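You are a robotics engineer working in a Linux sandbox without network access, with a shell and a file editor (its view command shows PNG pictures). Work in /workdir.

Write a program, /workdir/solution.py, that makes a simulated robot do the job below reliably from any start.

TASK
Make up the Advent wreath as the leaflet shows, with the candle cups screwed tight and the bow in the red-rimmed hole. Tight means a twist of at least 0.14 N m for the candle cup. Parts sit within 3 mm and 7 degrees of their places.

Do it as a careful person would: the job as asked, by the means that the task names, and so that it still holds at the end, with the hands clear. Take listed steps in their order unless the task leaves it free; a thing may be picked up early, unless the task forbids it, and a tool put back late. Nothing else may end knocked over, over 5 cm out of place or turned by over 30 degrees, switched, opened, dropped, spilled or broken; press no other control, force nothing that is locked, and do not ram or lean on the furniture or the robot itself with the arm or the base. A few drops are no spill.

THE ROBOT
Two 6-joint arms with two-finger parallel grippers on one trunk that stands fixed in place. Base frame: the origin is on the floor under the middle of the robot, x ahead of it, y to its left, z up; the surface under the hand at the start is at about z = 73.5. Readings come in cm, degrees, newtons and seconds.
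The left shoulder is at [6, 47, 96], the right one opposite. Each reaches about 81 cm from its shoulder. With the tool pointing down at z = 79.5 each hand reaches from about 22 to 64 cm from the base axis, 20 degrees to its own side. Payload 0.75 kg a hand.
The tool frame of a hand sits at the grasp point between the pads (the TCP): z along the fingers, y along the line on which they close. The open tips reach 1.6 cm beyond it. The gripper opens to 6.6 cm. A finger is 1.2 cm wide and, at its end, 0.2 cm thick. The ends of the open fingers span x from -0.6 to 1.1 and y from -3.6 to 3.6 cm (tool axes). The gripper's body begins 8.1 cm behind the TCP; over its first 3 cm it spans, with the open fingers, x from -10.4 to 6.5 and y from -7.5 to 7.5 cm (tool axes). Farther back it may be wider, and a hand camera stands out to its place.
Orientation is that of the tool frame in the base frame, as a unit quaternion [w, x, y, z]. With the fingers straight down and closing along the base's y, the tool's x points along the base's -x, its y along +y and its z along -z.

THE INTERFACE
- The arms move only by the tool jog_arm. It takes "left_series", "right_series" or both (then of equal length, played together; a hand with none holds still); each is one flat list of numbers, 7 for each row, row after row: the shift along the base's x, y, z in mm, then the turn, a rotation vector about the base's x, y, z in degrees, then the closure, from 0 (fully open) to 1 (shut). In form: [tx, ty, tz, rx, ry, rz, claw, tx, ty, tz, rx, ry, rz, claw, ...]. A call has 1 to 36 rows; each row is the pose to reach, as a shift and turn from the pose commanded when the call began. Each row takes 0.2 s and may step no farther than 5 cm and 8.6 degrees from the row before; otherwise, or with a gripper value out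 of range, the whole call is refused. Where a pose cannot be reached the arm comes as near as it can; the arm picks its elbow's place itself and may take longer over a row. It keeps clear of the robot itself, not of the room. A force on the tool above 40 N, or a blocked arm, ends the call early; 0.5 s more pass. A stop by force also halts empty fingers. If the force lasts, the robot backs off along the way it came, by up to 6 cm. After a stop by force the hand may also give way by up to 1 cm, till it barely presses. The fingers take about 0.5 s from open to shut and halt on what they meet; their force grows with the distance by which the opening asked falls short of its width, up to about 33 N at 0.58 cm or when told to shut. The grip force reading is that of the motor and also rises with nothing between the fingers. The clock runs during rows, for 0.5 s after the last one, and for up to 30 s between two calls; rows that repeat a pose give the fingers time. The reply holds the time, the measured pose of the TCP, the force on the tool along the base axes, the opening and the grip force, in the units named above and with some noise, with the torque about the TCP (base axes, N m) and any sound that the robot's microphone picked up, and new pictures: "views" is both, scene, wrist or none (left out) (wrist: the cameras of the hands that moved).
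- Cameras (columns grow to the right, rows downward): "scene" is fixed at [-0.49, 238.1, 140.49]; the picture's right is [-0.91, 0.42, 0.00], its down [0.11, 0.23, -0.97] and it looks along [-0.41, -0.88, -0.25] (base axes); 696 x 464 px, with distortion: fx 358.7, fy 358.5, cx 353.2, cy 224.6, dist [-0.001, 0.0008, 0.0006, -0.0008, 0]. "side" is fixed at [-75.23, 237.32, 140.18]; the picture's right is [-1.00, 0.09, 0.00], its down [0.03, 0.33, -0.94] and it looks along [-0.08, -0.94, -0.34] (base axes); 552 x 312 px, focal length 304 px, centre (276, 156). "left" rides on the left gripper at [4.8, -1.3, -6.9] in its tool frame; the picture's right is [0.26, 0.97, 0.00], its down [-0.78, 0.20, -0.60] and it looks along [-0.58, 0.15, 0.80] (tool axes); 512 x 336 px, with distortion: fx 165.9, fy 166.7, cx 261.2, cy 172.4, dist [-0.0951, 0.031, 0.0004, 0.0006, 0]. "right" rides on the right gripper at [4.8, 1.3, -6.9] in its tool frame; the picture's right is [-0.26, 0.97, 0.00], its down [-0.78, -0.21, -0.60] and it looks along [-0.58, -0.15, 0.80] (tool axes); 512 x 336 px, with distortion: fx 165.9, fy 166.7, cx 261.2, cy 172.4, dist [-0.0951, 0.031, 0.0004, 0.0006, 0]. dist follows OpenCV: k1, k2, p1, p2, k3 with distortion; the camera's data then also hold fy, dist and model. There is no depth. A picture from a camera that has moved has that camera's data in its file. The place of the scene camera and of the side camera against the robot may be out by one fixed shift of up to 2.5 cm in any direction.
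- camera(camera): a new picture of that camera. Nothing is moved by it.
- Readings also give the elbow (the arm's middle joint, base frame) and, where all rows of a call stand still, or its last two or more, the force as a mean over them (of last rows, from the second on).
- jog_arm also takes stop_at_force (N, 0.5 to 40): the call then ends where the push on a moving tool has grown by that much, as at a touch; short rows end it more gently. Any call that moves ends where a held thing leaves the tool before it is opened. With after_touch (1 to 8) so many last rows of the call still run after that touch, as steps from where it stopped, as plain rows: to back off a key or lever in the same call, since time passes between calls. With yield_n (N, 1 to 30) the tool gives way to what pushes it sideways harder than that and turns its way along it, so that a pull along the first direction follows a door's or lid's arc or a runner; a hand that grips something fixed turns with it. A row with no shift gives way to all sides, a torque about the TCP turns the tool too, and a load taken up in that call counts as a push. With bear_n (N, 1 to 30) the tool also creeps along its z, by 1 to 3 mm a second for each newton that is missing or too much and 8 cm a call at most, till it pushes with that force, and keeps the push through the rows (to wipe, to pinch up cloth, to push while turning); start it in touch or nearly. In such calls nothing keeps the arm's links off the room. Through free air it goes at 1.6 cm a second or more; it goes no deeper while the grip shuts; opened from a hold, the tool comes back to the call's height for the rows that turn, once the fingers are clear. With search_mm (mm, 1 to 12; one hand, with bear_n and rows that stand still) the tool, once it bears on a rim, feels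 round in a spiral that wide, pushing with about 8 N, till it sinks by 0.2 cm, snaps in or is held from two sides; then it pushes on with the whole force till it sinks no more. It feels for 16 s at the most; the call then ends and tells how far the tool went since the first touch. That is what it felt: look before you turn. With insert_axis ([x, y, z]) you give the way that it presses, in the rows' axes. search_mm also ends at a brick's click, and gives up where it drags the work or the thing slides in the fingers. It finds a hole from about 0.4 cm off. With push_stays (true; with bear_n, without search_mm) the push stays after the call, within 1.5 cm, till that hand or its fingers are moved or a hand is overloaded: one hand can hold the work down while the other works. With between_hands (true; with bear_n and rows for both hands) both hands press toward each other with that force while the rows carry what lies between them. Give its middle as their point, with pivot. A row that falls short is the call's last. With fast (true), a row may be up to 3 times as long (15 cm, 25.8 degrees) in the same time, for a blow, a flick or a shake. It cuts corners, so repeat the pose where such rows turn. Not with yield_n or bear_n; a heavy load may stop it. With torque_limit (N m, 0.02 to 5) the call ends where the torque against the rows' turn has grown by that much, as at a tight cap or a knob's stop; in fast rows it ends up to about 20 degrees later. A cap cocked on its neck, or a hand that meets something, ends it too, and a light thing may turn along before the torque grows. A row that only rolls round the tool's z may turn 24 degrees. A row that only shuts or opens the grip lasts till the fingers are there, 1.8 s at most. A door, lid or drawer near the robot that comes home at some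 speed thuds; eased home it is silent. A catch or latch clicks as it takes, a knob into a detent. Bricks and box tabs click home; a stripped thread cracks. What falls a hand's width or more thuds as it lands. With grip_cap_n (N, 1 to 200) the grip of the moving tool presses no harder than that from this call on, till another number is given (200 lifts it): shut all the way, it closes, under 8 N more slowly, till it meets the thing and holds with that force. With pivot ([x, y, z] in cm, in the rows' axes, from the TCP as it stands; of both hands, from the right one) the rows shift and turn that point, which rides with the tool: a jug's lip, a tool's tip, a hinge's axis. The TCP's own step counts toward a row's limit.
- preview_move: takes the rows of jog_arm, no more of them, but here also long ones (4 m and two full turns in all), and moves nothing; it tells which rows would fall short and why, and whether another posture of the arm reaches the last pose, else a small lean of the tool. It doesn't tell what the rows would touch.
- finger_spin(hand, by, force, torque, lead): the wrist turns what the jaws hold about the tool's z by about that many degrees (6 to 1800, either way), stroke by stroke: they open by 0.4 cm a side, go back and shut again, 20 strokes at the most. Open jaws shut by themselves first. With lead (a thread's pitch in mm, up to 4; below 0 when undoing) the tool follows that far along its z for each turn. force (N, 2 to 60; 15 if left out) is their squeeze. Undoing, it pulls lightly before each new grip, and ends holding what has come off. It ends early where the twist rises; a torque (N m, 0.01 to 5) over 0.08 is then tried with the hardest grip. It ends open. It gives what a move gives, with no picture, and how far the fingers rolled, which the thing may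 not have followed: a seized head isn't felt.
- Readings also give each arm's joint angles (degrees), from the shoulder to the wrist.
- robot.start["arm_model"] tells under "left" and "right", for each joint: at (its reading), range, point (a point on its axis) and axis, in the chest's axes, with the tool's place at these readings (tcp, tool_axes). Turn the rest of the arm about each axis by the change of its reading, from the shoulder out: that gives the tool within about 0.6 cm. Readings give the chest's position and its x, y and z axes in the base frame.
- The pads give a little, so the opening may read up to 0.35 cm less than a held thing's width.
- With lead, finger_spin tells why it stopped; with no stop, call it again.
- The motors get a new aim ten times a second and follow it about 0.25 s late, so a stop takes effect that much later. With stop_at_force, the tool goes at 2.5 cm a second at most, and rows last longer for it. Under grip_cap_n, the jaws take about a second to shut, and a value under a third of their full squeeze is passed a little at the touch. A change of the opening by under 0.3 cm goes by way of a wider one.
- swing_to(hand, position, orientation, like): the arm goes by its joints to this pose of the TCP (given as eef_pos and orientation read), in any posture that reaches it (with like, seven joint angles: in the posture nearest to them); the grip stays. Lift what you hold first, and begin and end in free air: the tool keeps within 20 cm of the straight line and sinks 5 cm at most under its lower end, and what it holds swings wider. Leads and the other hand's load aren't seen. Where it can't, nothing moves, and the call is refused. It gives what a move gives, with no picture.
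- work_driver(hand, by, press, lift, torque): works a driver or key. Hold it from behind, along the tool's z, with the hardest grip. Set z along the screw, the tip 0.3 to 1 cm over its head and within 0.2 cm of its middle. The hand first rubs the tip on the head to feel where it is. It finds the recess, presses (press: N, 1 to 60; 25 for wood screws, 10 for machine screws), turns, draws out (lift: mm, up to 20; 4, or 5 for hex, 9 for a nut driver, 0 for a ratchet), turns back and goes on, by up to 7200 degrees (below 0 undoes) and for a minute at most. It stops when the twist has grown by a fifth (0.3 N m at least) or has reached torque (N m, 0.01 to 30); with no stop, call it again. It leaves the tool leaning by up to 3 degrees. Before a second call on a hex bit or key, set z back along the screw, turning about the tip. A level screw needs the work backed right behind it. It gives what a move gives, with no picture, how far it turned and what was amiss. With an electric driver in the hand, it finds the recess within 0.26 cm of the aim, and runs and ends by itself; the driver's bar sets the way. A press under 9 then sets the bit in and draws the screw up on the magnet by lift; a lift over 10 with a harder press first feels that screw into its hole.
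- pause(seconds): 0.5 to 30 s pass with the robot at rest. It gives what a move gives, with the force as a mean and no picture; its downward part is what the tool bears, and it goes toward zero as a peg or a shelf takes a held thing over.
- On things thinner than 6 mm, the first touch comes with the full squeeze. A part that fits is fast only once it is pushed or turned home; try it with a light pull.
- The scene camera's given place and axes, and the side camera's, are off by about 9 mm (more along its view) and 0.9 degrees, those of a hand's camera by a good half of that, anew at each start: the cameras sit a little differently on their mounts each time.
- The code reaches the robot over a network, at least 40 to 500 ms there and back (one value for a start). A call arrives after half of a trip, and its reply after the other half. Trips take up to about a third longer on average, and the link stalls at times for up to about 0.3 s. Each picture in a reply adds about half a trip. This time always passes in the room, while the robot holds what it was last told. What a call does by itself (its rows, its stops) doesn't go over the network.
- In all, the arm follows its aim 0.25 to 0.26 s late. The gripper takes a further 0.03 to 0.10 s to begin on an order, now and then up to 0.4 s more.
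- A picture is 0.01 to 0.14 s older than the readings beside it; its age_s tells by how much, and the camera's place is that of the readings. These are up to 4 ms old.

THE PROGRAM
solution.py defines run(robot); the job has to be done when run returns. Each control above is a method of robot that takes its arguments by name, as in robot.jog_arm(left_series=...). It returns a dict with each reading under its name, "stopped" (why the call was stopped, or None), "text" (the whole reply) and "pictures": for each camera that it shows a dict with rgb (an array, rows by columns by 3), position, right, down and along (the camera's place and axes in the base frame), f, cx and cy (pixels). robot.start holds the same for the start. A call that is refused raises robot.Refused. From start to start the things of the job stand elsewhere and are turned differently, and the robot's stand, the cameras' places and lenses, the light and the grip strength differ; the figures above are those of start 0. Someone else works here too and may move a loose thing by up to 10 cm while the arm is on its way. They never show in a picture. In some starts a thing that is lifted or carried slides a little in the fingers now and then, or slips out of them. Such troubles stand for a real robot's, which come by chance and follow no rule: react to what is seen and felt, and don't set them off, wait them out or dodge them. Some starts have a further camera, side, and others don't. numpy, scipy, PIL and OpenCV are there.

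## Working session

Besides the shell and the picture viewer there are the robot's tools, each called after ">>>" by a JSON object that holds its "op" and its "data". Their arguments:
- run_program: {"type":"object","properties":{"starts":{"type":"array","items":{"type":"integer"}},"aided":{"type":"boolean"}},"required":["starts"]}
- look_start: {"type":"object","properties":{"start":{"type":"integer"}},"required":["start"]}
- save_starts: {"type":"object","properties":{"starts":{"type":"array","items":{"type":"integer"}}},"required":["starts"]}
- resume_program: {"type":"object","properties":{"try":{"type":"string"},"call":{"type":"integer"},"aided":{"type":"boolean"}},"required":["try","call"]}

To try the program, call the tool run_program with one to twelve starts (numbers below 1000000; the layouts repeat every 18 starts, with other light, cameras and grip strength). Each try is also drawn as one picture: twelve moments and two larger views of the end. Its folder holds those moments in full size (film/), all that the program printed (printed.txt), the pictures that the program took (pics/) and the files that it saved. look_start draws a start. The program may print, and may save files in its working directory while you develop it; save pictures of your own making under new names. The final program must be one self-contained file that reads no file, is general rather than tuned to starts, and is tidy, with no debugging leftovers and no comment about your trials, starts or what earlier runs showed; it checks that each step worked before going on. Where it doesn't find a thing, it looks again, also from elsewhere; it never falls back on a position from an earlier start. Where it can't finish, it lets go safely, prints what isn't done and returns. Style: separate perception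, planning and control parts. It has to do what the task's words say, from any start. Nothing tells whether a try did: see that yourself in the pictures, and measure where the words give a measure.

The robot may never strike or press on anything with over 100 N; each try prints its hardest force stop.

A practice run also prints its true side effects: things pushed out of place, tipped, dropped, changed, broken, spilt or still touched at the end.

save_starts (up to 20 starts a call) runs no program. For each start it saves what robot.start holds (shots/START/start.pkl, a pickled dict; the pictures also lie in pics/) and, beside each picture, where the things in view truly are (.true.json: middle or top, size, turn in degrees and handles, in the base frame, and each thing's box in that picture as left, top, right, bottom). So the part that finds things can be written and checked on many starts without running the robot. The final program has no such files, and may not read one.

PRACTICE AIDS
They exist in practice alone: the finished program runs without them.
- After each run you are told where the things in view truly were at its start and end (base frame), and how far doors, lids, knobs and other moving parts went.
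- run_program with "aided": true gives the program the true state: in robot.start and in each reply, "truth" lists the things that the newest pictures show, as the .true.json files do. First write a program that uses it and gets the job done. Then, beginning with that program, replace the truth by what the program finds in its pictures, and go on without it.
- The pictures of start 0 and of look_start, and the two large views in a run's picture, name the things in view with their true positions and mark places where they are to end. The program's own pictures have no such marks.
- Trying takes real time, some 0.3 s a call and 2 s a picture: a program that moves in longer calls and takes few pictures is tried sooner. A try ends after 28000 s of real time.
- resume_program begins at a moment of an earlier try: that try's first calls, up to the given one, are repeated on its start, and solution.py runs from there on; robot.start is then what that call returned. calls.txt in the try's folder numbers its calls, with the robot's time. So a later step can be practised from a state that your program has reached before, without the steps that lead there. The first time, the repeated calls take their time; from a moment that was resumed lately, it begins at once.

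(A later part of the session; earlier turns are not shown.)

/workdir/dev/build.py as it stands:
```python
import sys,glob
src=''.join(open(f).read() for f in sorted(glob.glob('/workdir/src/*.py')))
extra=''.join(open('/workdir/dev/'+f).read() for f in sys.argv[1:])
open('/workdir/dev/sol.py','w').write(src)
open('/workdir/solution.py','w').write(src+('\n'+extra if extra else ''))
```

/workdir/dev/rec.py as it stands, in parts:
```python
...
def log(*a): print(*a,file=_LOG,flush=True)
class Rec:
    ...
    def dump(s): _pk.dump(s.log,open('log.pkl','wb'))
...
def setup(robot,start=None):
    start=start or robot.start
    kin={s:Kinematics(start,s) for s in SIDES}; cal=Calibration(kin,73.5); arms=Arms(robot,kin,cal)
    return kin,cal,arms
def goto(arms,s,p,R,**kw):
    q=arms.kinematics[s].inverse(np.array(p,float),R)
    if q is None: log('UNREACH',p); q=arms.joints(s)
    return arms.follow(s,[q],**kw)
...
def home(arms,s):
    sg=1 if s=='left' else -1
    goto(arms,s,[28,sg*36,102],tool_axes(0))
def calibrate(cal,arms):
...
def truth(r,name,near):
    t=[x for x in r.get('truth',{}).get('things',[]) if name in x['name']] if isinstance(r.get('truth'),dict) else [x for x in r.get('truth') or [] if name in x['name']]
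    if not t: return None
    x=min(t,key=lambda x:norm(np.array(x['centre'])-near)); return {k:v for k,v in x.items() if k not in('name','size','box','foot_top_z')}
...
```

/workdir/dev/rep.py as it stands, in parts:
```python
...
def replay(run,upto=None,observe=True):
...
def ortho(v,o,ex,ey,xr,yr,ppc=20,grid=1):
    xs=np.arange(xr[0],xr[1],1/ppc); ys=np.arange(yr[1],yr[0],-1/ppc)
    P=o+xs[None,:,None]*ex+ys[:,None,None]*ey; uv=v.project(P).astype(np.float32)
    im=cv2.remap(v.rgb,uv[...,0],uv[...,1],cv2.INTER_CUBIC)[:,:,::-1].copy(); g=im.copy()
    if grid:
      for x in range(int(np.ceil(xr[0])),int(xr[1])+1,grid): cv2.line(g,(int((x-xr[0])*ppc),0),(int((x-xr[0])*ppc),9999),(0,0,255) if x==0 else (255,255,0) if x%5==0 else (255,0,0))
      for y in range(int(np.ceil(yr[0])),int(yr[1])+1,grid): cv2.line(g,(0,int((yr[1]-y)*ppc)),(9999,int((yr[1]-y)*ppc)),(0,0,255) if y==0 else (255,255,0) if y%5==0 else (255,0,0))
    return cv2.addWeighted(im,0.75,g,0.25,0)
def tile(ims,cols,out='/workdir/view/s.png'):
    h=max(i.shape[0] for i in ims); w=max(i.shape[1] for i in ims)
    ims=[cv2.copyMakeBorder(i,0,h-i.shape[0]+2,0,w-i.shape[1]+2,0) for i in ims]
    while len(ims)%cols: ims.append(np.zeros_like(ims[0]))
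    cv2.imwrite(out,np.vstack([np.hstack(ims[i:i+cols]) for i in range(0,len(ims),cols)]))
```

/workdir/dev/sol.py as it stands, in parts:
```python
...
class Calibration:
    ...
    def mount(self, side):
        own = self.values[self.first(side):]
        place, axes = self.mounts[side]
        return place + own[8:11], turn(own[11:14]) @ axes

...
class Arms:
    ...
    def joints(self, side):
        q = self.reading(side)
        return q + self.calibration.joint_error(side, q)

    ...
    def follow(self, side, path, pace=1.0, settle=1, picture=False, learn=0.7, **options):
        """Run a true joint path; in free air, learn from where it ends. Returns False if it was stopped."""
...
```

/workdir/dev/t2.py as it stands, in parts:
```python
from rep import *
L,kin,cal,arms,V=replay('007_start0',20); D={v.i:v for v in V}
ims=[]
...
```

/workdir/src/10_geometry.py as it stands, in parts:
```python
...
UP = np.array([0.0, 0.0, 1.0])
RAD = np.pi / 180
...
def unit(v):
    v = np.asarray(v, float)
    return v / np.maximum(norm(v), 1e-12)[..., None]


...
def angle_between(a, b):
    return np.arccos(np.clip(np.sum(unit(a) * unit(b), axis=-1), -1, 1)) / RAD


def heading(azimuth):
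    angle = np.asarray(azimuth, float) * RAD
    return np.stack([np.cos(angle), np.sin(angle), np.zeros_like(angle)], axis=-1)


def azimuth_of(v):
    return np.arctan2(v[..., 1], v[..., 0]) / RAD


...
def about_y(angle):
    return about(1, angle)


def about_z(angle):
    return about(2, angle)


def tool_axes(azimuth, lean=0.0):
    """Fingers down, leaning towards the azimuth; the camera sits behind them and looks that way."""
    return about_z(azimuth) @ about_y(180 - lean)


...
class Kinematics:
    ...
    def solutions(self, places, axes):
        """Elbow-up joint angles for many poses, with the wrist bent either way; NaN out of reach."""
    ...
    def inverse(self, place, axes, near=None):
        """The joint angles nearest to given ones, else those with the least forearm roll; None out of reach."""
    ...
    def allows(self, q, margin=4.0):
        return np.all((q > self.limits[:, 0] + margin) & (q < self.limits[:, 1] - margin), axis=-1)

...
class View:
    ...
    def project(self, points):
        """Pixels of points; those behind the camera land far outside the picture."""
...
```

View /workdir/view/s.png

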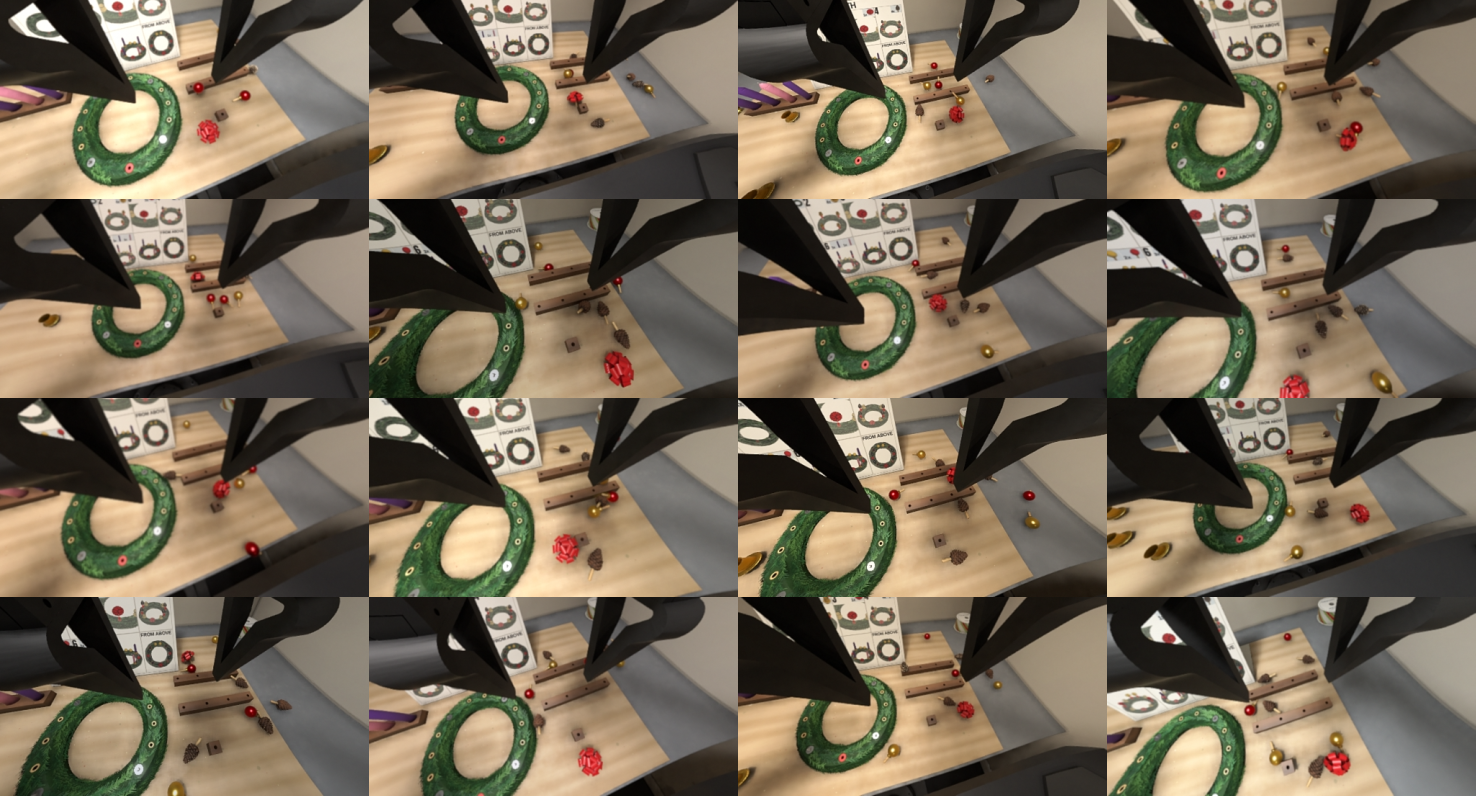

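```bash
cd /workdir/dev; cat > e6.py <<'E'
def vantage(arms,s,target,direction,dist,sweet=14):
    kin=arms.kinematics[s]; off,_=arms.calibration.mount(s)
    az,ln=np.meshgrid(np.arange(-180,180,10.),np.arange(-60,61,5.)); R=(about_z(az)@about_y(180-ln)).reshape(-1,3,3)
    ray=R@np.array([-np.sin(sweet*RAD),0,np.cos(sweet*RAD)])
    P=np.array(target)-ray*dist-R@off
    Q=kin.solutions(P,R)[0]; ok=kin.allows(Q,8)&(Q[:,2]>30)&(Q[:,4]>15)&(np.abs(Q[:,3])<80)
    pts=np.array([[0,3.6,1.6],[0,-3.6,1.6],[-10.4,0,-11.6],[6.5,0,-7],[0,7.5,-7.3],[0,-7.5,-7.3],[0,0,-20]])
    W=P[:,None]+np.einsum('nij,kj->nki',R,pts); yc=arms.calibration.values[1]
    ok&=(W[...,2]>82.5).all(1)&~((W[...,0]<21)&(W[...,2]<94)).any(1)
    ok&=~((W[...,0]>52)&(np.abs(W[...,1]-yc)<22)&(W[...,2]<107)).any(1)
    ok&=~((np.abs(W[...,0]-53.6)<10)&(np.abs(W[...,1]-yc-29)<18)&(W[...,2]<92)).any(1)
    cost=angle_between(ray,direction)+0.08*np.abs(Q-arms.joints(s)).max(1); cost[~ok]=1e9
    i=np.nanargmin(cost)
    return (P[i],R[i]) if cost[i]<1e8 else None
def visit(arms,s,target,direction,dist):
    pose=vantage(arms,s,target,direction,dist)
    if pose is None: log('no vantage',target); return
    p,R=pose; kin=arms.kinematics[s]; p0,R0=arms.pose(s)
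    path=[]
    for pp,RR in ((p0,R0),(p,R)):
        for z in (97,95,93,91):
            q=kin.inverse(np.array([*pp[:2],max(z,pp[2])]),RR)
            if q is not None: path.append(q); break
    ok=arms.follow(s,path+[kin.solutions(p,R)[0]],settle=2,picture=True)
    log('view',len(arms.robot.log)-1,s,np.array(target),p,arms.joints(s),ok,arms.pose(s)[0]-p)
def exp(robot):
    kin,cal,arms=setup(robot); calibrate(cal,arms); c=cal.values[:3].copy()
    T=robot.start['truth']; T=T['things'] if isinstance(T,dict) else T
    for s,sg in (('right',-1),('left',1)):
        arms.claw[s]=1.0 if s=='right' else 0
        for x,dy in ((28,22),(28,42),(44,46),(44,26),(58,28),(60,46),(70,34))[:7 if s=='right' else 6]:
            visit(arms,s,[x,c[1]+sg*dy,75],[0,0,-1],26)
        arms.claw[s]=0
        mine=[t for t in T if t['centre'][1]*sg>c[1]*sg]
        for t in (mine if s=='right' else [t for t in mine if 'cup' in t['name']][:2]):
            p=np.array(t['centre']); a=azimuth_of(p-kin[s].shoulder)
            for d in (50,-50): visit(arms,s,p,heading(a+d)*0.55-UP,18)
        if s=='left':
            goto(arms,s,[34,25,100],tool_axes(0))
            for az in (0,): goto(arms,s,[36,c[1]+6,96],tool_axes(-10,35),picture=True,settle=2); log('leaflet',len(robot.log)-1)
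        goto(arms,s,[36,sg*25,104],tool_axes(-sg*130,0),picture=True,settle=2); log('back',len(robot.log)-1)
        goto(arms,s,[34,sg*50,104],tool_axes(-sg*130,0),picture=True,settle=2); log('back',len(robot.log)-1)
        home(arms,s)
    _pk.dump(T,open('truth.pkl','wb'))
E
python3 build.py rec.py e6.py
```

```text
(no output)
```

>>> {"op": "run_program", "data": {"starts": [1,2,4,10,16,17], "aided": true}}

```text
start 1: the program ran to its end; ended at 230 s after 58 calls; force stops 0; side effects: none; picture: runs/012_start1/film.png
truly, at the start (base frame, cm): pink candle middle [53.6, 31.2, 81.2], turned -90.0 degrees; purple candle middle [53.6, 42.4, 81.2], turned -90.0 degrees; purple candle middle [53.6, 36.8, 81.2], turned -90.0 degrees; purple candle middle [53.6, 25.6, 81.2], turned -90.0 degrees; pine cone pick middle [50.0, -34.3, 75.9], turned 135.0 degrees; pine cone pick middle [54.4, -38.3, 75.6], turned 63.0 degrees; pine cone pick middle [58.4, -40.1, 75.0], turned 35.0 degrees; pine cone pick middle [44.0, -38.2, 75.7], turned 61.0 degrees; red bauble pick middle [36.4, -28.3, 75.6], turned 164.0 degrees; red bauble pick middle [42.2, -16.4, 77.3], turned -5.0 degrees; gold bauble pick middle [47.8, -30.5, 75.6], turned -62.0 degrees; bow pick middle [30.9, -14.5, 77.0], turned 78.0 degrees; candle cup middle [50.7, 50.8, 75.3], turned 111.0 degrees; candle cup middle [26.3, 42.5, 76.0], turned 174.0 degrees; candle cup middle [26.9, 34.6, 76.0], turned 126.0 degrees; candle cup middle [44.1, 46.7, 76.0], turned 79.0 degrees
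truly, at the end (base frame, cm): pink candle middle [53.6, 31.2, 81.2], turned -90.0 degrees; purple candle middle [53.6, 42.4, 81.2], turned -90.0 degrees; purple candle middle [53.6, 36.8, 81.2], turned -90.0 degrees; purple candle middle [53.6, 25.6, 81.2], turned -90.0 degrees; pine cone pick middle [50.0, -34.3, 75.9], turned 135.0 degrees; pine cone pick middle [54.4, -38.3, 75.6], turned 63.0 degrees; pine cone pick middle [58.4, -40.1, 75.0], turned 35.0 degrees; pine cone pick middle [44.0, -38.2, 75.7], turned 61.0 degrees; red bauble pick middle [36.4, -28.3, 75.6], turned 164.0 degrees; red bauble pick middle [42.2, -16.4, 77.3], turned -5.0 degrees; gold bauble pick middle [47.8, -30.5, 75.6], turned -62.0 degrees; gold bauble pick middle [66.9, -38.0, 75.4], turned -68.0 degrees; bow pick middle [30.9, -14.5, 77.0], turned 78.0 degrees; candle cup middle [50.7, 50.8, 75.3], turned 111.0 degrees; candle cup middle [26.3, 42.5, 76.0], turned 174.0 degrees; candle cup middle [26.9, 34.6, 76.0], turned 126.0 degrees

start 2: the program ran to its end; ended at 218 s after 59 calls; force stops 0; side effects: none; picture: runs/012_start2/film.png
truly, at the start (base frame, cm): pink candle middle [53.6, 26.2, 81.2], turned -90.0 degrees; purple candle middle [53.6, 37.4, 81.2], turned -90.0 degrees; purple candle middle [53.6, 31.8, 81.2], turned -90.0 degrees; purple candle middle [53.6, 20.6, 81.2], turned -90.0 degrees; pine cone pick middle [56.7, -30.0, 76.2], turned -26.0 degrees; pine cone pick middle [42.4, -50.9, 75.3], turned 43.0 degrees; pine cone pick middle [28.2, -28.9, 75.9], turned -5.0 degrees; pine cone pick middle [38.3, -53.3, 75.0], turned 158.0 degrees; red bauble pick middle [49.3, -24.9, 75.6], turned 129.0 degrees; gold bauble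 pick middle [47.0, -23.3, 77.0], turned 172.0 degrees; gold bauble pick middle [34.5, -55.7, 74.7], turned -53.0 degrees; bow pick middle [37.1, -23.5, 76.2], turned -103.0 degrees; candle cup middle [32.5, 30.4, 76.0], turned 159.0 degrees; candle cup middle [29.1, 38.6, 76.0], turned -49.0 degrees; candle cup middle [58.3, 36.8, 76.0], turned 103.0 degrees; candle cup middle [56.5, 49.9, 75.1], turned -91.0 degrees
truly, at the end (base frame, cm): pink candle middle [53.6, 26.2, 81.2], turned -90.0 degrees; purple candle middle [53.6, 37.4, 81.2], turned -90.0 degrees; purple candle middle [53.6, 31.8, 81.2], turned -90.0 degrees; purple candle middle [53.6, 20.6, 81.2], turned -90.0 degrees; pine cone pick middle [56.7, -30.0, 76.2], turned -26.0 degrees; pine cone pick middle [42.4, -50.9, 75.3], turned 43.0 degrees; pine cone pick middle [28.2, -28.9, 75.9], turned -5.0 degrees; pine cone pick middle [38.3, -53.3, 75.0], turned 158.0 degrees; red bauble pick middle [49.3, -24.9, 75.6], turned 129.0 degrees; red bauble pick middle [53.8, -55.3, 74.7], turned -153.0 degrees; gold bauble pick middle [47.0, -23.3, 77.0], turned 172.0 degrees; gold bauble pick middle [34.5, -55.7, 74.7], turned -53.0 degrees; bow pick middle [37.1, -23.5, 76.2], turned -103.0 degrees; candle cup middle [32.5, 30.4, 76.0], turned 159.0 degrees; candle cup middle [29.1, 38.6, 76.0], turned -49.0 degrees; candle cup middle [58.3, 36.8, 76.0], turned 103.0 degrees

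start 4: the program ran to its end; ended at 220 s after 60 calls; force stops 0; side effects: none; picture: runs/012_start4/film.png
truly, at the start (base frame, cm): pink candle middle [53.6, 31.2, 81.2], turned -90.0 degrees; purple candle middle [53.6, 42.4, 81.2], turned -90.0 degrees; purple candle middle [53.6, 36.8, 81.2], turned -90.0 degrees; purple candle middle [53.6, 25.6, 81.2], turned -90.0 degrees; pine cone pick middle [50.3, -48.9, 75.0], turned 167.0 degrees; pine cone pick middle [39.1, -38.0, 76.2], turned -61.0 degrees; pine cone pick middle [39.8, -26.7, 76.2], turned 69.0 degrees; pine cone pick middle [65.4, -28.1, 75.9], turned 102.0 degrees; red bauble pick middle [46.6, -27.2, 75.6], turned 130.0 degrees; red bauble pick middle [29.8, -27.8, 75.6], turned 139.0 degrees; gold bauble pick middle [46.3, -11.0, 75.6], turned 162.0 degrees; gold bauble pick middle [57.9, -32.1, 75.6], turned 89.0 degrees; bow pick middle [29.3, -23.9, 76.2], turned -31.0 degrees; candle cup middle [40.3, 31.6, 76.0], turned -91.0 degrees; candle cup middle [32.0, 42.6, 76.0], turned -137.0 degrees; candle cup middle [42.6, 43.8, 76.0], turned 66.0 degrees
truly, at the end (base frame, cm): pink candle middle [53.6, 31.2, 81.2], turned -90.0 degrees; purple candle middle [53.6, 42.4, 81.2], turned -90.0 degrees; purple candle middle [53.6, 36.8, 81.2], turned -90.0 degrees; purple candle middle [53.6, 25.6, 81.2], turned -90.0 degrees; pine cone pick middle [50.3, -48.9, 75.0], turned 167.0 degrees; pine cone pick middle [39.1, -38.0, 76.2], turned -61.0 degrees; pine cone pick middle [39.8, -26.7, 76.2], turned 69.0 degrees; pine cone pick middle [65.4, -28.1, 75.9], turned 102.0 degrees; red bauble pick middle [46.6, -27.2, 75.6], turned 130.0 degrees; red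 bauble pick middle [29.8, -27.8, 75.6], turned 139.0 degrees; gold bauble pick middle [46.3, -11.0, 75.6], turned 162.0 degrees; gold bauble pick middle [57.9, -32.1, 75.6], turned 89.0 degrees; bow pick middle [29.3, -23.9, 76.2], turned -31.0 degrees; candle cup middle [40.3, 31.6, 76.0], turned -91.0 degrees; candle cup middle [32.0, 42.6, 76.0], turned -137.0 degrees; candle cup middle [42.6, 43.8, 76.0], turned 66.0 degrees

start 10: the program ran to its end; ended at 213 s after 59 calls; force stops 0; side effects: none; picture: runs/012_start10/film.png
truly, at the start (base frame, cm): pink candle middle [53.6, 26.2, 81.2], turned -90.0 degrees; purple candle middle [53.6, 37.4, 81.2], turned -90.0 degrees; purple candle middle [53.6, 31.8, 81.2], turned -90.0 degrees; purple candle middle [53.6, 20.6, 81.2], turned -90.0 degrees; pine cone pick middle [58.0, -36.8, 75.9], turned -114.0 degrees; pine cone pick middle [63.8, -29.7, 75.9], turned 162.0 degrees; pine cone pick middle [28.6, -25.9, 75.9], turned -137.0 degrees; pine cone pick middle [40.8, -33.5, 76.3], turned 33.0 degrees; red bauble pick middle [41.5, -36.3, 76.6], turned -167.0 degrees; red bauble pick middle [65.4, -54.8, 74.7], turned -72.0 degrees; gold bauble pick middle [38.8, -31.8, 76.4], turned 2.0 degrees; gold bauble pick middle [45.8, -35.9, 77.6], turned 30.0 degrees; bow pick middle [32.9, -20.9, 77.0], turned -23.0 degrees; candle cup middle [41.3, 24.2, 76.0], turned -65.0 degrees; candle cup middle [39.5, 45.6, 75.3], turned 156.0 degrees; candle cup middle [47.0, 48.2, 75.1], turned -8.0 degrees
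truly, at the end (base frame, cm): pink candle middle [53.6, 26.2, 81.2], turned -90.0 degrees; purple candle middle [53.6, 37.4, 81.2], turned -90.0 degrees; purple candle middle [53.6, 31.8, 81.2], turned -90.0 degrees; purple candle middle [53.6, 20.6, 81.2], turned -90.0 degrees; pine cone pick middle [58.0, -36.8, 75.9], turned -114.0 degrees; pine cone pick middle [63.8, -29.7, 75.9], turned 162.0 degrees; pine cone pick middle [28.6, -25.9, 75.9], turned -137.0 degrees; pine cone pick middle [40.8, -33.5, 76.3], turned 33.0 degrees; red bauble pick middle [41.5, -36.3, 76.6], turned -167.0 degrees; red bauble pick middle [65.4, -54.8, 74.7], turned -72.0 degrees; gold bauble pick middle [38.8, -31.8, 76.4], turned 2.0 degrees; gold bauble pick middle [45.8, -35.9, 77.6], turned 30.0 degrees; bow pick middle [32.9, -20.9, 77.0], turned -23.0 degrees; candle cup middle [41.3, 24.2, 76.0], turned -65.0 degrees; candle cup middle [39.5, 45.6, 75.3], turned 156.0 degrees; candle cup middle [47.0, 48.2, 75.1], turned -8.0 degrees

start 16: the program ran to its end; ended at 188 s after 60 calls; force stops 0; side effects: none; picture: runs/012_start16/film.png
truly, at the start (base frame, cm): pink candle middle [53.6, 16.2, 81.2], turned -90.0 degrees; purple candle middle [53.6, 27.4, 81.2], turned -90.0 degrees; purple candle middle [53.6, 21.8, 81.2], turned -90.0 degrees; purple candle middle [53.6, 10.6, 81.2], turned -90.0 degrees; pine cone pick middle [60.1, -49.4, 75.9], turned 146.0 degrees; pine cone pick middle [48.2, -34.5, 75.9], turned -34.0 degrees; pine cone pick middle [31.1, -40.3, 75.9], turned -147.0 degrees; pine cone pick middle [57.9, -35.2, 75.9], turned -12.0 degrees; red bauble pick middle [50.2, -29.0, 75.6], turned 108.0 degrees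; red bauble pick middle [74.0, -46.5, 75.6], turned -1.0 degrees; gold bauble pick middle [37.3, -32.5, 75.6], turned -83.0 degrees; gold bauble pick middle [34.2, -47.9, 75.6], turned 123.0 degrees; bow pick middle [31.5, -45.7, 76.3], turned 100.0 degrees; candle cup middle [63.5, 28.1, 76.0], turned -99.0 degrees; candle cup middle [27.8, 23.7, 76.0], turned 153.0 degrees; candle cup middle [35.1, 32.8, 76.0], turned 129.0 degrees
truly, at the end (base frame, cm): pink candle middle [53.6, 16.2, 81.2], turned -90.0 degrees; purple candle middle [53.6, 27.4, 81.2], turned -90.0 degrees; purple candle middle [53.6, 21.8, 81.2], turned -90.0 degrees; purple candle middle [53.6, 10.6, 81.2], turned -90.0 degrees; pine cone pick middle [60.1, -49.4, 75.9], turned 146.0 degrees; pine cone pick middle [31.1, -40.3, 75.9], turned -147.0 degrees; pine cone pick middle [57.9, -35.2, 75.9], turned -12.0 degrees; red bauble pick middle [74.0, -46.5, 75.6], turned -1.0 degrees; bow pick middle [31.5, -45.7, 76.3], turned 100.0 degrees; candle cup middle [63.5, 28.1, 76.0], turned -99.0 degrees; candle cup middle [27.8, 23.7, 76.0], turned 153.0 degrees; candle cup middle [35.1, 32.8, 76.0], turned 129.0 degrees; candle cup middle [52.1, 35.5, 75.5], turned -63.0 degrees; leaflet middle [69.7, -9.4, 87.7], turned -84.0 degrees; wreath project board middle [49.4, -10.0, 75.2], turned -90.0 degrees; big lime striped ribbon spool middle [79.8, -69.0, 76.8], turned -90.0 degrees

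start 17: the program ran to its end; ended at 246 s after 61 calls; force stops 0; side effects: none; picture: runs/012_start17/film.png
truly, at the start (base frame, cm): pink candle middle [53.6, 26.2, 81.2], turned -90.0 degrees; purple candle middle [53.6, 37.4, 81.2], turned -90.0 degrees; purple candle middle [53.6, 31.8, 81.2], turned -90.0 degrees; purple candle middle [53.6, 20.6, 81.2], turned -90.0 degrees; pine cone pick middle [39.9, -38.8, 75.9], turned -14.0 degrees; pine cone pick middle [52.5, -43.1, 75.6], turned 65.0 degrees; pine cone pick middle [32.5, -39.2, 75.9], turned 81.0 degrees; pine cone pick middle [38.3, -20.8, 75.9], turned -145.0 degrees; red bauble pick middle [56.8, -41.2, 75.6], turned -35.0 degrees; red bauble pick middle [38.3, -36.7, 76.8], turned -166.0 degrees; gold bauble pick middle [56.7, -37.6, 76.5], turned 74.0 degrees; gold bauble pick middle [39.6, -24.7, 75.6], turned -107.0 degrees; bow pick middle [46.3, -43.3, 77.0], turned 177.0 degrees; candle cup middle [41.7, 19.4, 76.0], turned -105.0 degrees; candle cup middle [28.3, 25.1, 76.0], turned 38.0 degrees; candle cup middle [33.1, 39.8, 76.0], turned -113.0 degrees
truly, at the end (base frame, cm): pink candle middle [53.6, 26.2, 81.2], turned -90.0 degrees; purple candle middle [53.6, 37.4, 81.2], turned -90.0 degrees; purple candle middle [53.6, 31.8, 81.2], turned -90.0 degrees; purple candle middle [53.6, 20.6, 81.2], turned -90.0 degrees; pine cone pick middle [39.9, -38.8, 75.9], turned -14.0 degrees; pine cone pick middle [52.5, -43.1, 75.6], turned 65.0 degrees; pine cone pick middle [32.5, -39.2, 75.9], turned 81.0 degrees; pine cone pick middle [38.3, -20.8, 75.9], turned -145.0 degrees; red bauble pick middle [56.8, -41.2, 75.6], turned -35.0 degrees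; red bauble pick middle [38.3, -36.7, 76.8], turned -166.0 degrees; gold bauble pick middle [56.7, -37.6, 76.5], turned 74.0 degrees; gold bauble pick middle [39.6, -24.7, 75.6], turned -107.0 degrees; bow pick middle [46.3, -43.3, 77.0], turned 177.0 degrees; candle cup middle [41.7, 19.4, 76.0], turned -105.0 degrees; candle cup middle [28.3, 25.1, 76.0], turned 38.0 degrees; candle cup middle [33.1, 39.8, 76.0], turned -113.0 degrees
```

```bash
cd /workdir; ls runs | tail -6; tail -n +15 runs/012_start1/dev.log | cut -c1-170; grep -c . runs/012*/dev.log; grep -h "no vant\|False" runs/012*/dev.log
```

```text
012_start1
012_start10
012_start16
012_start17
012_start2
012_start4
cal [41.61  5.7  77.2   0.11] [[ 1.59  0.94 -0.55 -6.91 -0.44  0.84  0.   -0.02 -0.22  0.03  0.42 -0.01  0.3  -0.05]
 [-0.7   0.33 -0.34  3.43 -1.75  2.35 -0.   -0.03  0.45 -0.27  0.    0.16 -0.03  0.18]] [np.float64(2.0), np.float64(0.5), np.float64(0.8), np.float64(0.5), np.float64(0.
view 18 right [ 28.  -16.3  75. ] [ 31.07 -18.5   92.95] [ 41.87  12.69 100.21  13.42  74.74  57.35] True [-0.07 -0.08  0.02]
view 19 right [ 28.  -36.3  75. ] [ 31.07 -38.5   92.95] [ 12.6   -3.35 121.29   8.23  74.74  29.75] True [ 0.09 -0.05 -0.03]
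view 20 right [ 44.  -40.3  75. ] [ 44.94 -43.96  92.95] [-2.23 15.38 96.31 13.22 76.95 53.95] True [-0.03 -0.1   0.04]
view 21 right [ 44.  -20.3  75. ] [ 44.94 -23.96  92.95] [24.5  22.24 85.87 15.43 73.84 79.45] True [-0.18  0.23 -0.07]
view 22 right [ 58.  -22.3  75. ] [ 56.98 -25.94  92.95] [ 17.07  39.27  56.75  14.43  79.66 105.35] True [ 0.16 -0.23  0.05]
view 23 right [ 60.  -40.3  75. ] [ 57.8  -43.37  92.95] [ -1.77  31.63  70.44  15.05  73.82 104.85] True [ 0.05 -0.25 -0.08]
view 24 right [ 70.  -28.3  75. ] [ 65.88 -31.62  92.57] [ 10.93  48.37  40.7   12.84  75.11 138.85] True [-0.    0.55  0.67]
view 25 right [ 50.  -34.3  75.9] [ 46.75 -40.24  84.05] [ -6.53  21.41 115.2   49.73  46.75  67.05] True [-0.07 -0.24 -0.5 ]
view 26 right [ 50.  -34.3  75.9] [ 47.81 -34.21  86.27] [ 22.68  19.52 104.51 -16.27  48.07  62.55] True [ 0.01  0.18 -0.06]
view 27 right [ 54.4 -38.3  75.6] [ 54.31 -40.49  85.97] [  2.31  28.44  90.02  15.43  54.47 -65.55] True [ 0.11 -0.22 -0.04]
view 28 right [ 54.4 -38.3  75.6] [ 52.26 -37.83  85.97] [ 16.71  25.27  95.17 -15.87  52.16  65.35] True [-0.07  0.19  0.13]
view 29 right [ 58.4 -40.1  75. ] [ 58.31 -42.29  85.37] [  0.05  35.62  78.47  14.95  59.05 -66.25] True [ 0.   -0.25  0.  ]
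view 30 right [ 58.4 -40.1  75. ] [ 56.26 -39.63  85.37] [ 13.23  31.64  86.16 -14.89  53.94  60.65] True [-0.18  0.15 -0.23]
view 31 right [ 44.  -38.2  75.7] [ 43.91 -40.39  86.07] [  3.34  11.56 116.79  18.05  44.54 -68.75] True [ 0.04 -0.05  0.23]
view 32 right [ 44.  -38.2  75.7] [ 41.86 -37.73  86.07] [ 21.74  10.55 119.2  -18.85  44.54  74.65] True [ 0.08  0.19 -0.15]
view 33 right [ 36.4 -28.3  75.6] [ 37.07 -30.39  85.97] [ 20.6    7.32 123.76  18.94  42.84 -72.35] True [ 0.09 -0.19  0.  ]
view 34 right [ 36.4 -28.3  75.6] [ 34.23 -28.59  85.97] [ 41.03   5.12 127.2  -19.96  41.85  74.95] True [-0.07  0.06 -0.1 ]
view 35 right [ 42.2 -16.4  77.3] [ 41.18 -24.41  84.17] [ 13.33  22.61 117.67  64.25  49.65  54.95] True [-0.03 -0.16 -0.01]
view 36 right [ 42.2 -16.4  77.3] [ 40.11 -17.07  87.67] [ 46.79  21.04  98.57 -15.47  53.14  65.25] True [-0.04  0.11  0.06]
view 37 right [ 47.8 -30.5  75.6] [ 48.09 -32.67  85.97] [ 13.    21.21 101.96  16.64  49.84 -66.85] True [ 0.09 -0.1   0.14]
view 38 right [ 47.8 -30.5  75.6] [ 45.61 -30.41  85.97] [ 29.06  19.19 105.66 -17.19  48.65  69.55] True [-0.09  0.3  -0.03]
view 39 right [ 30.9 -14.5  77. ] [ 31.18 -21.95  84.54] [ 24.    12.75 131.11  62.33  44.75  54.25] True [ 0.1  -0.17 -0.13]
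view 40 right [ 30.9 -14.5  77. ] [ 29.16 -15.84  87.37] [ 59.31  10.01 116.33 -16.07  44.92  59.85] True [-0.11  0.05  0.06]
back 41
back 42
view 44 left [28.  27.7 75. ] [30.59 29.94 93.52] [ 27.8    0.18 115.72  11.3   74.36  43.24] True [-0.13 -0.1   0.03]
view 45 left [28.  47.7 75. ] [30.59 49.94 93.52] [ -9.42  -5.07 121.97   2.89  77.96  10.04] True [0.15 0.17 0.03]
view 46 left [44.  51.7 75. ] [44.55 55.09 93.52] [-17.16  17.55  91.75  10.38  82.03  40.24] True [-0.03  0.08  0.09]
view 47 left [44.  31.7 75. ] [43.74 33.68 93.73] [14.87 13.26 97.01 10.28 72.67 71.44] True [-0.04 -0.21  0.05]
view 48 left [58.  33.7 75. ] [56.79 35.28 93.73] [ 8.98 34.3  63.4   9.69 81.05 97.64] True [ 0.09  0.32 -0.02]
view 49 left [60.  51.7 75. ] [58.79 54.91 93.52] [-14.21  40.68  51.61  14.19  90.57  75.94] True [-0.13  0.37  0.8 ]
view 50 left [50.7 50.8 75.3] [50.04 54.03 85.82] [-14.83  30.73  87.59  14.79  69.47  58.84] True [ 0.15 -0.27 -0.55]
view 51 left [50.7 50.8 75.3] [45.61 54.98 84.14] [-27.33  19.7  117.49  50.29  46.53  65.74] True [-0.14 -0.14 -0.28]
view 52 left [26.3 42.5 76. ] [24.89 42.48 86.94] [ 18.68 -18.16 148.72  -6.31  49.08  82.44] True [-0.09 -0.09  0.01]
view 53 left [26.3 42.5 76. ] [26.52 44.55 86.83] [ -1.65 -17.97 149.57  12.58  44.34 -69.86] True [ 0.04 -0.   -0.05]
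leaflet 55
back 56
back 57
runs/012_start1/dev.log:54
runs/012_start10/dev.log:56
runs/012_start16/dev.log:58
runs/012_start17/dev.log:56
runs/012_start2/dev.log:54
runs/012_start4/dev.log:56
no vantage [58, np.float64(28.581663945390886), 75]
no vantage [58, np.float64(17.93370400894647), 75]
no vantage [63.5 28.1 76. ]
no vantage [63.5 28.1 76. ]
no vantage [58, np.float64(27.94256055787502), 75]
no vantage [58, np.float64(32.39930754924885), 75]
```

```bash
cd /workdir/dev; python3 - <<'E'
from rep import *
L,kin,cal,arms,V=replay('012_start1',upto=17)
B={v.i:v for v in V}
tile([B[i].rgb[:,:,::-1] for i in (19,21,23,24,25,30,41,42,48,49,55,56)],3)
E
```

```text
(no output)
```

View /workdir/view/s.png

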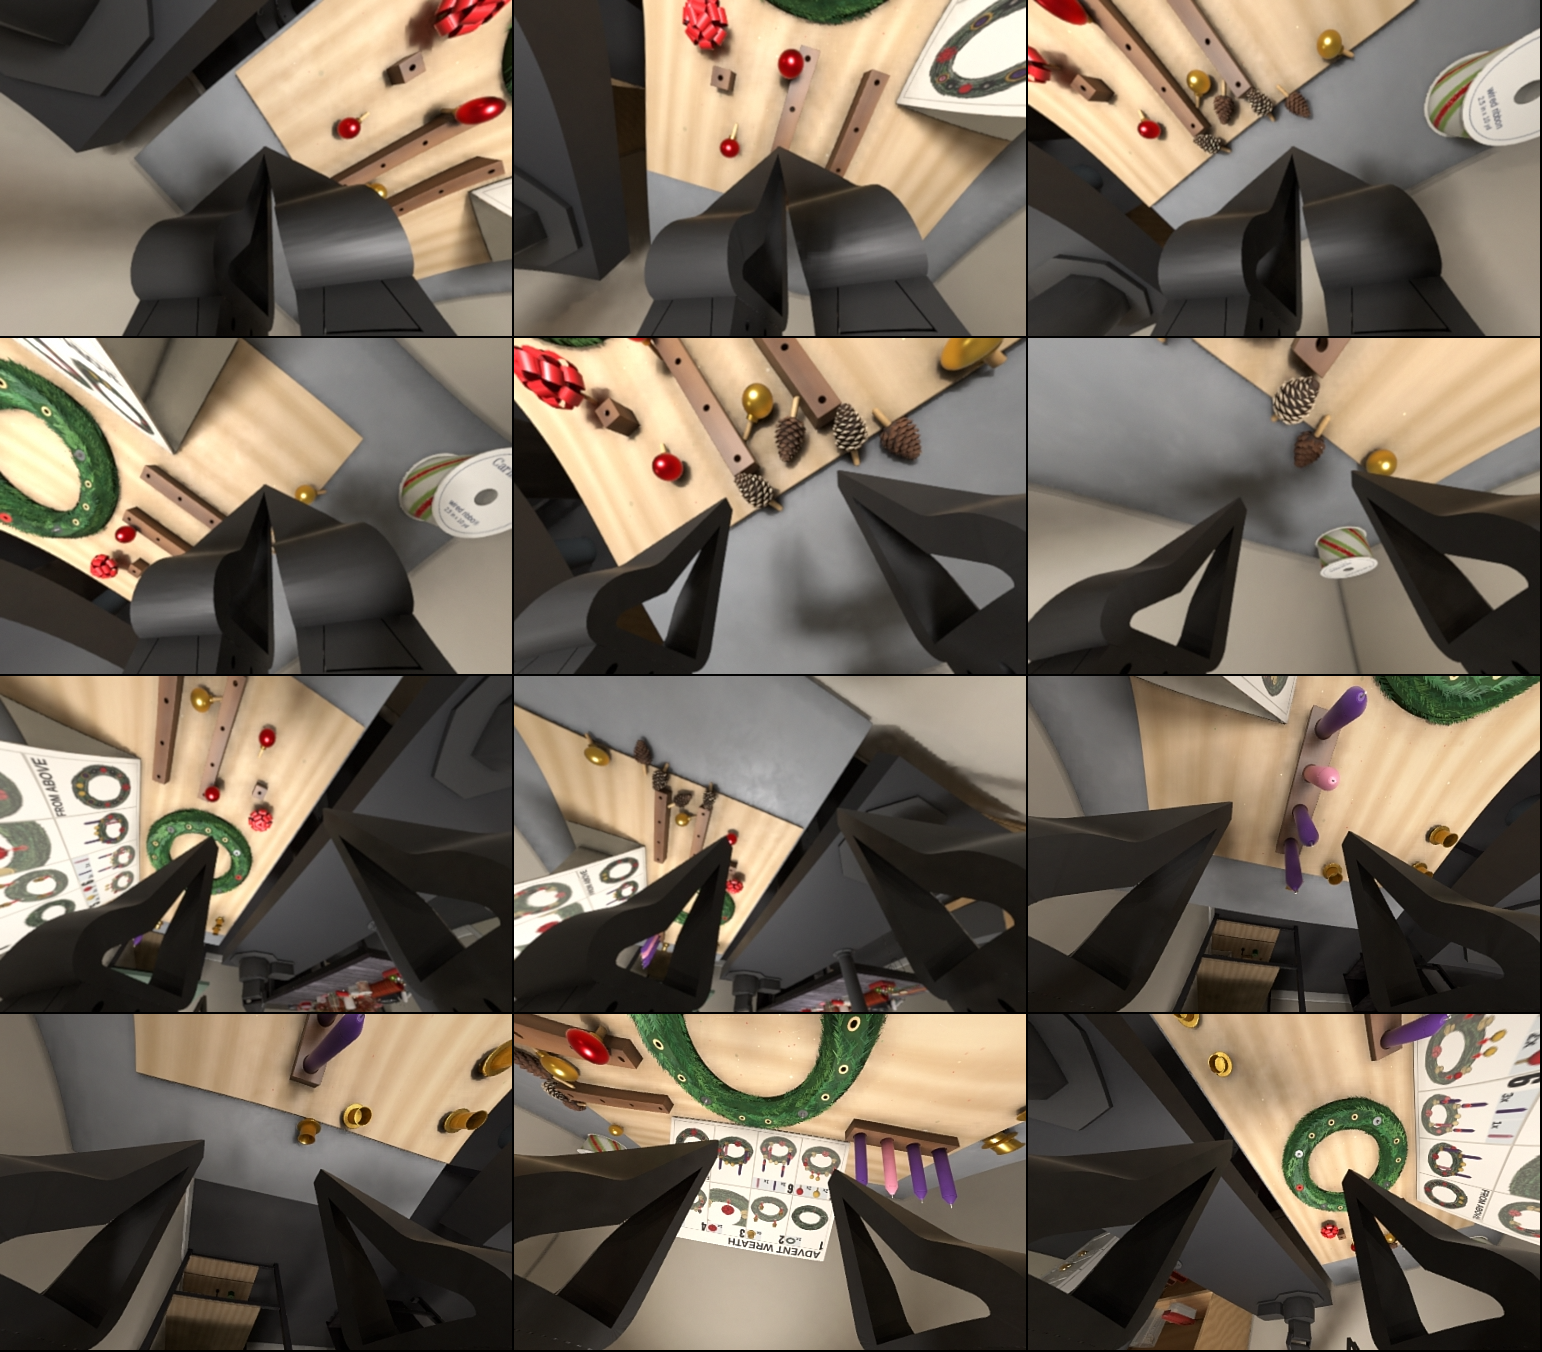

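```bash
cd /workdir/dev; cat > cache.py <<'E'
from rep import *
import os
def load(run,upto=17):
    f=f'/tmp/w/{run}.pkl'
    if not os.path.exists(f):
        L,kin,cal,arms,V=replay(run,upto=upto)
        for v in V: v.reply=None
        pickle.dump((kin,cal,V),open(f,'wb'))
    kin,cal,V=pickle.load(open(f,'rb'))
    T=pickle.load(open(f'/workdir/runs/{run}/truth.pkl','rb')) if os.path.exists(f'/workdir/runs/{run}/truth.pkl') else None
    return kin,cal,V,T
RUNS=['012_start%d'%k for k in (1,2,4,10,16,17)]
E
python3 - <<'E'
from cache import *
ims=[]
for r in RUNS:
    kin,cal,V,T=load(r); v=V[-2]; c=cal.values[:3]
    up=unit([0.27,0,1]); im=ortho(v,np.array([59,c[1],74.4]),np.array([0,-1.,0]),up,(-21,21),(-1,19),ppc=12,grid=0); ims.append(im)
tile(ims,3)
E
```

```text
(no output)
```

View /workdir/view/s.png

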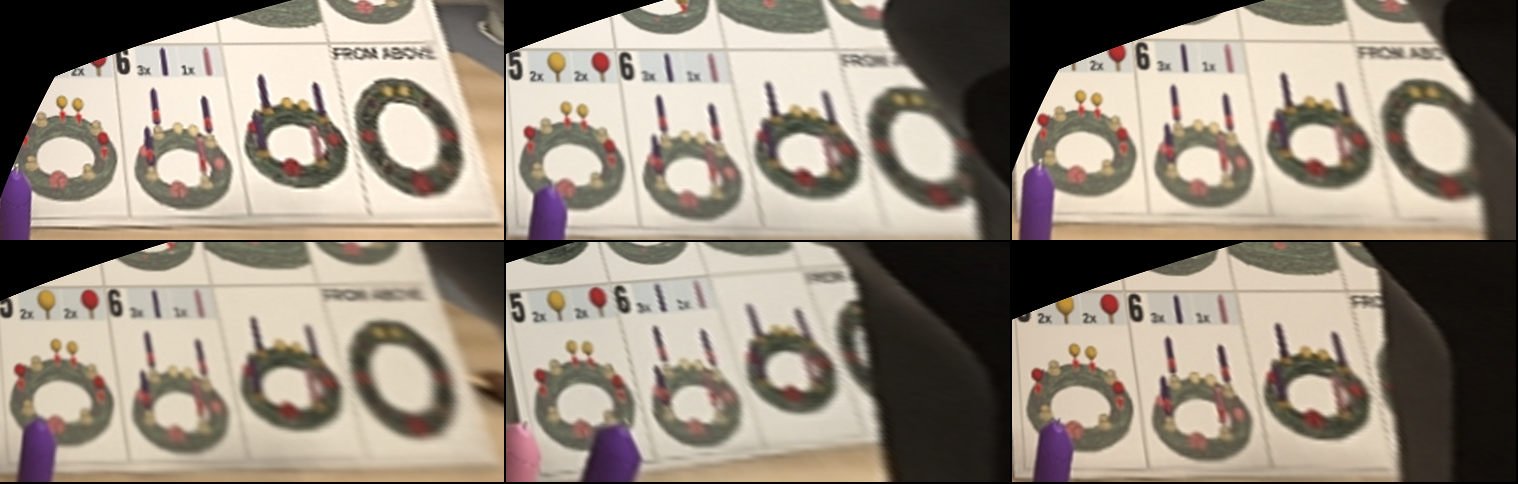

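```bash
cd /workdir/dev; python3 - <<'E'
from cache import *
ims=[]
for r,i in ((0,25),(1,21),(3,20),(4,22)):
    kin,cal,V,T=load(RUNS[r]); v={v.i:v for v in V}[i]
    f=cv2.GaussianBlur(v.rgb.astype(np.float32),(0,0),0.7)[:200]+4; l=np.log(f); u=l[...,0]-l[...,1]; w=l[...,1]-l[...,2]
    cm=lambda a,lo,hi: cv2.applyColorMap(np.clip((a-lo)/(hi-lo)*255,0,255).astype(np.uint8),cv2.COLORMAP_TURBO)
    ims+=[v.rgb[:200,:,::-1],cm(u,-0.1,0.7),cm(w-u,-0.4,0.4)]
tile(ims,3)
E
```

```text
(no output)
```

View /workdir/view/s.png

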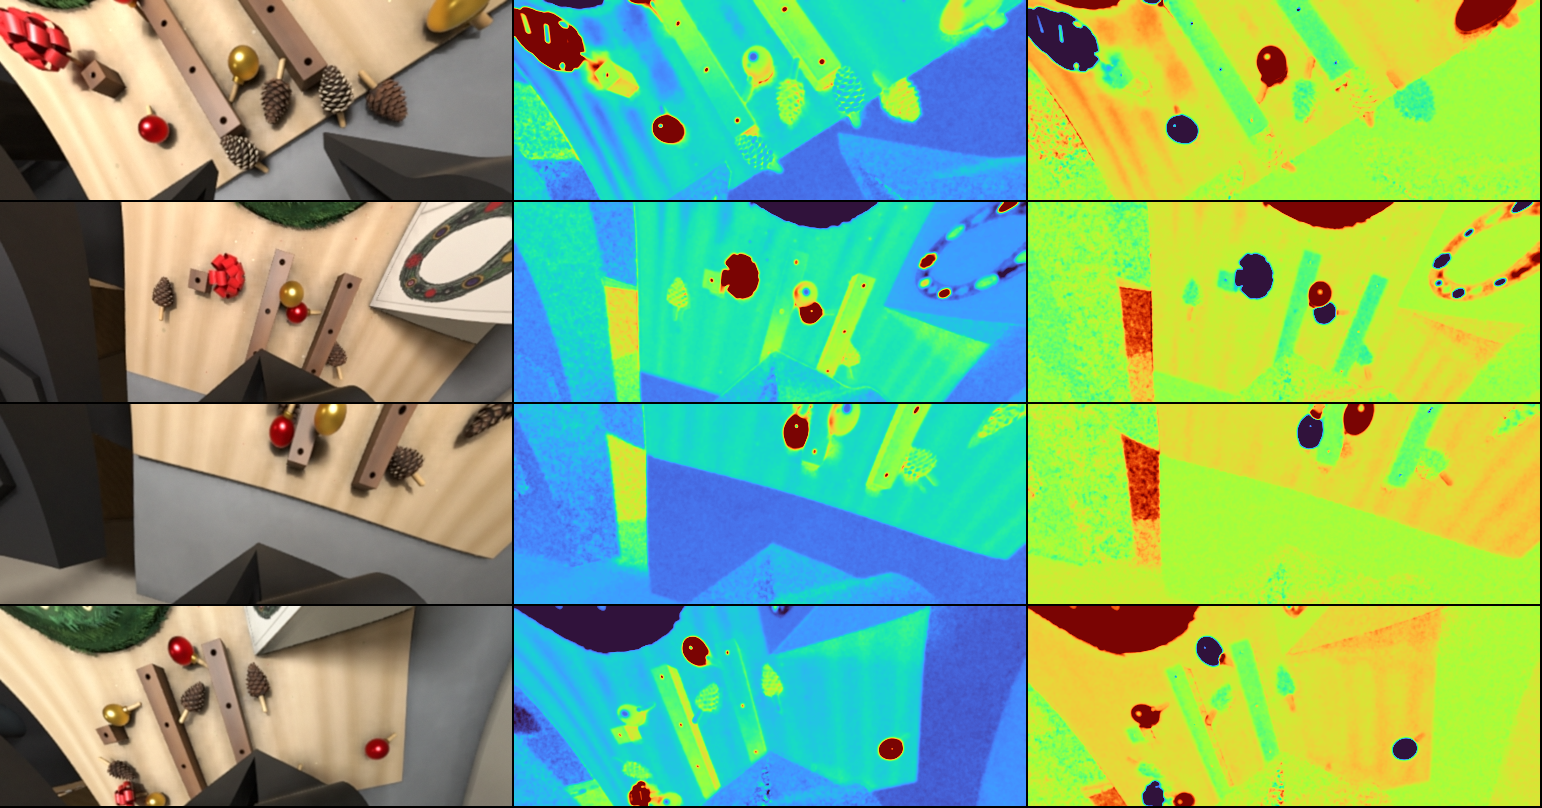

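```bash
cd /workdir/dev; python3 - <<'E'
from cache import *
L,kin,cal,arms,V=replay('007_start0',upto=18); B={v.i:v for v in V}
def side(v,p,axis,w=3.2,hr=(-3.6,3.6),ppc=40):
    axis=unit(axis); ex=unit(np.cross(np.array(p)-v.place,axis)); return ortho(v,np.array(p,float),ex,axis,(-w,w),hr,ppc=ppc)
a=heading(52)*0.998-UP*0.07
ims=[side(B[50],[30,-22.6,76.0],a),side(B[79],[38.1,14.2,76.1],UP),side(B[56],[29.3,-33.8,77.1],UP),side(B[59],[37.1,-54.9,75.4],heading(20)-0.19*UP),side(B[82],[53.7,21.2,81.3],UP,hr=(-8,8),ppc=18,w=7)]
L,kin,cal,arms,V=replay('011_start0',upto=18); B={v.i:v for v in V}
ims+=[cv2.resize(B[i].rgb[20:180,170:340,::-1],None,fx=1.7,fy=1.7,interpolation=cv2.INTER_CUBIC) for i in (31,193,321)]
tile(ims,4)
E
```

```text
(no output)
```

View /workdir/view/s.png

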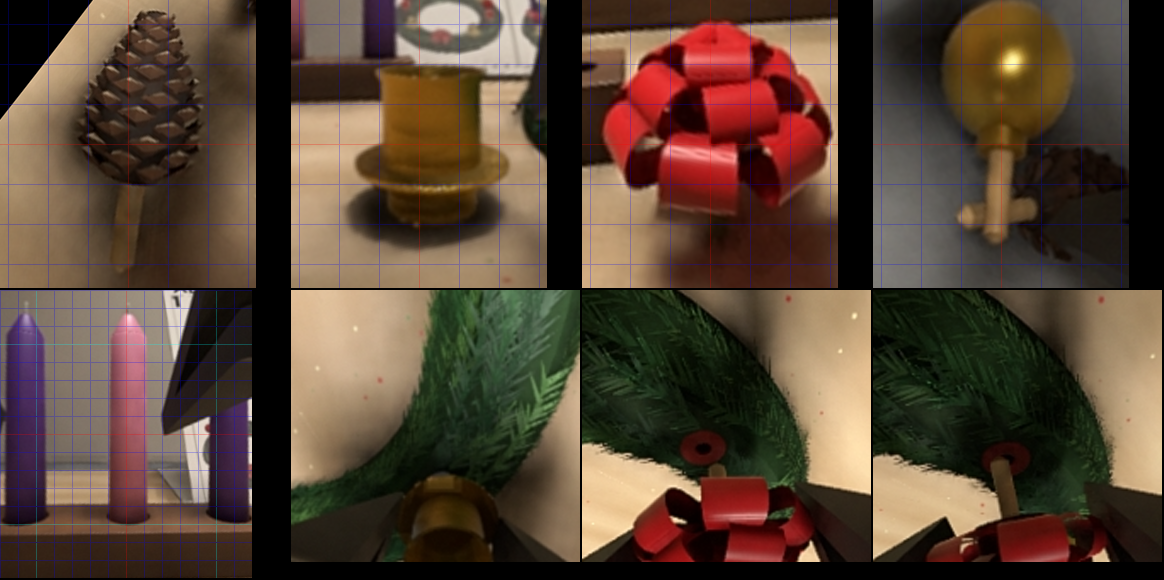

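```bash
cd /workdir/dev; python3 - <<'E'
from cache import *
ims=[]
for r in RUNS[:6:1]:
    kin,cal,V,T=load(r); c=cal.values[:3]; off=c-[41.1,round(c[1]/5)*5,77.4]
    W=[v for v in V if v.side=='right' and v.i>=25]
    P=[t for t in T if t['centre'][1]<c[1]]
    for k,t in enumerate(P[:9]):
        v=W[2*k+k%2]; uv=v.project(np.array(t['centre'])+off)
        ims.append(cv2.resize(cv2.getRectSubPix(v.rgb,(84,84),tuple(map(float,uv)))[...,::-1],None,fx=1.8,fy=1.8,interpolation=cv2.INTER_CUBIC))
tile(ims,10)
E
```

```text
bash:  2545 Segmentation fault         python3 - <<'E'
from cache import *
ims=[]
for r in RUNS[:6:1]:
    kin,cal,V,T=load(r); c=cal.values[:3]; off=c-[41.1,round(c[1]/5)*5,77.4]
    W=[v for v in V if v.side=='right' and v.i>=25]
    P=[t for t in T if t['centre'][1]<c[1]]
    for k,t in enumerate(P[:9]):
        v=W[2*k+k%2]; uv=v.project(np.array(t['centre'])+off)
        ims.append(cv2.resize(cv2.getRectSubPix(v.rgb,(84,84),tuple(map(float,uv)))[...,::-1],None,fx=1.8,fy=1.8,interpolation=cv2.INTER_CUBIC))
tile(ims,10)
E
```

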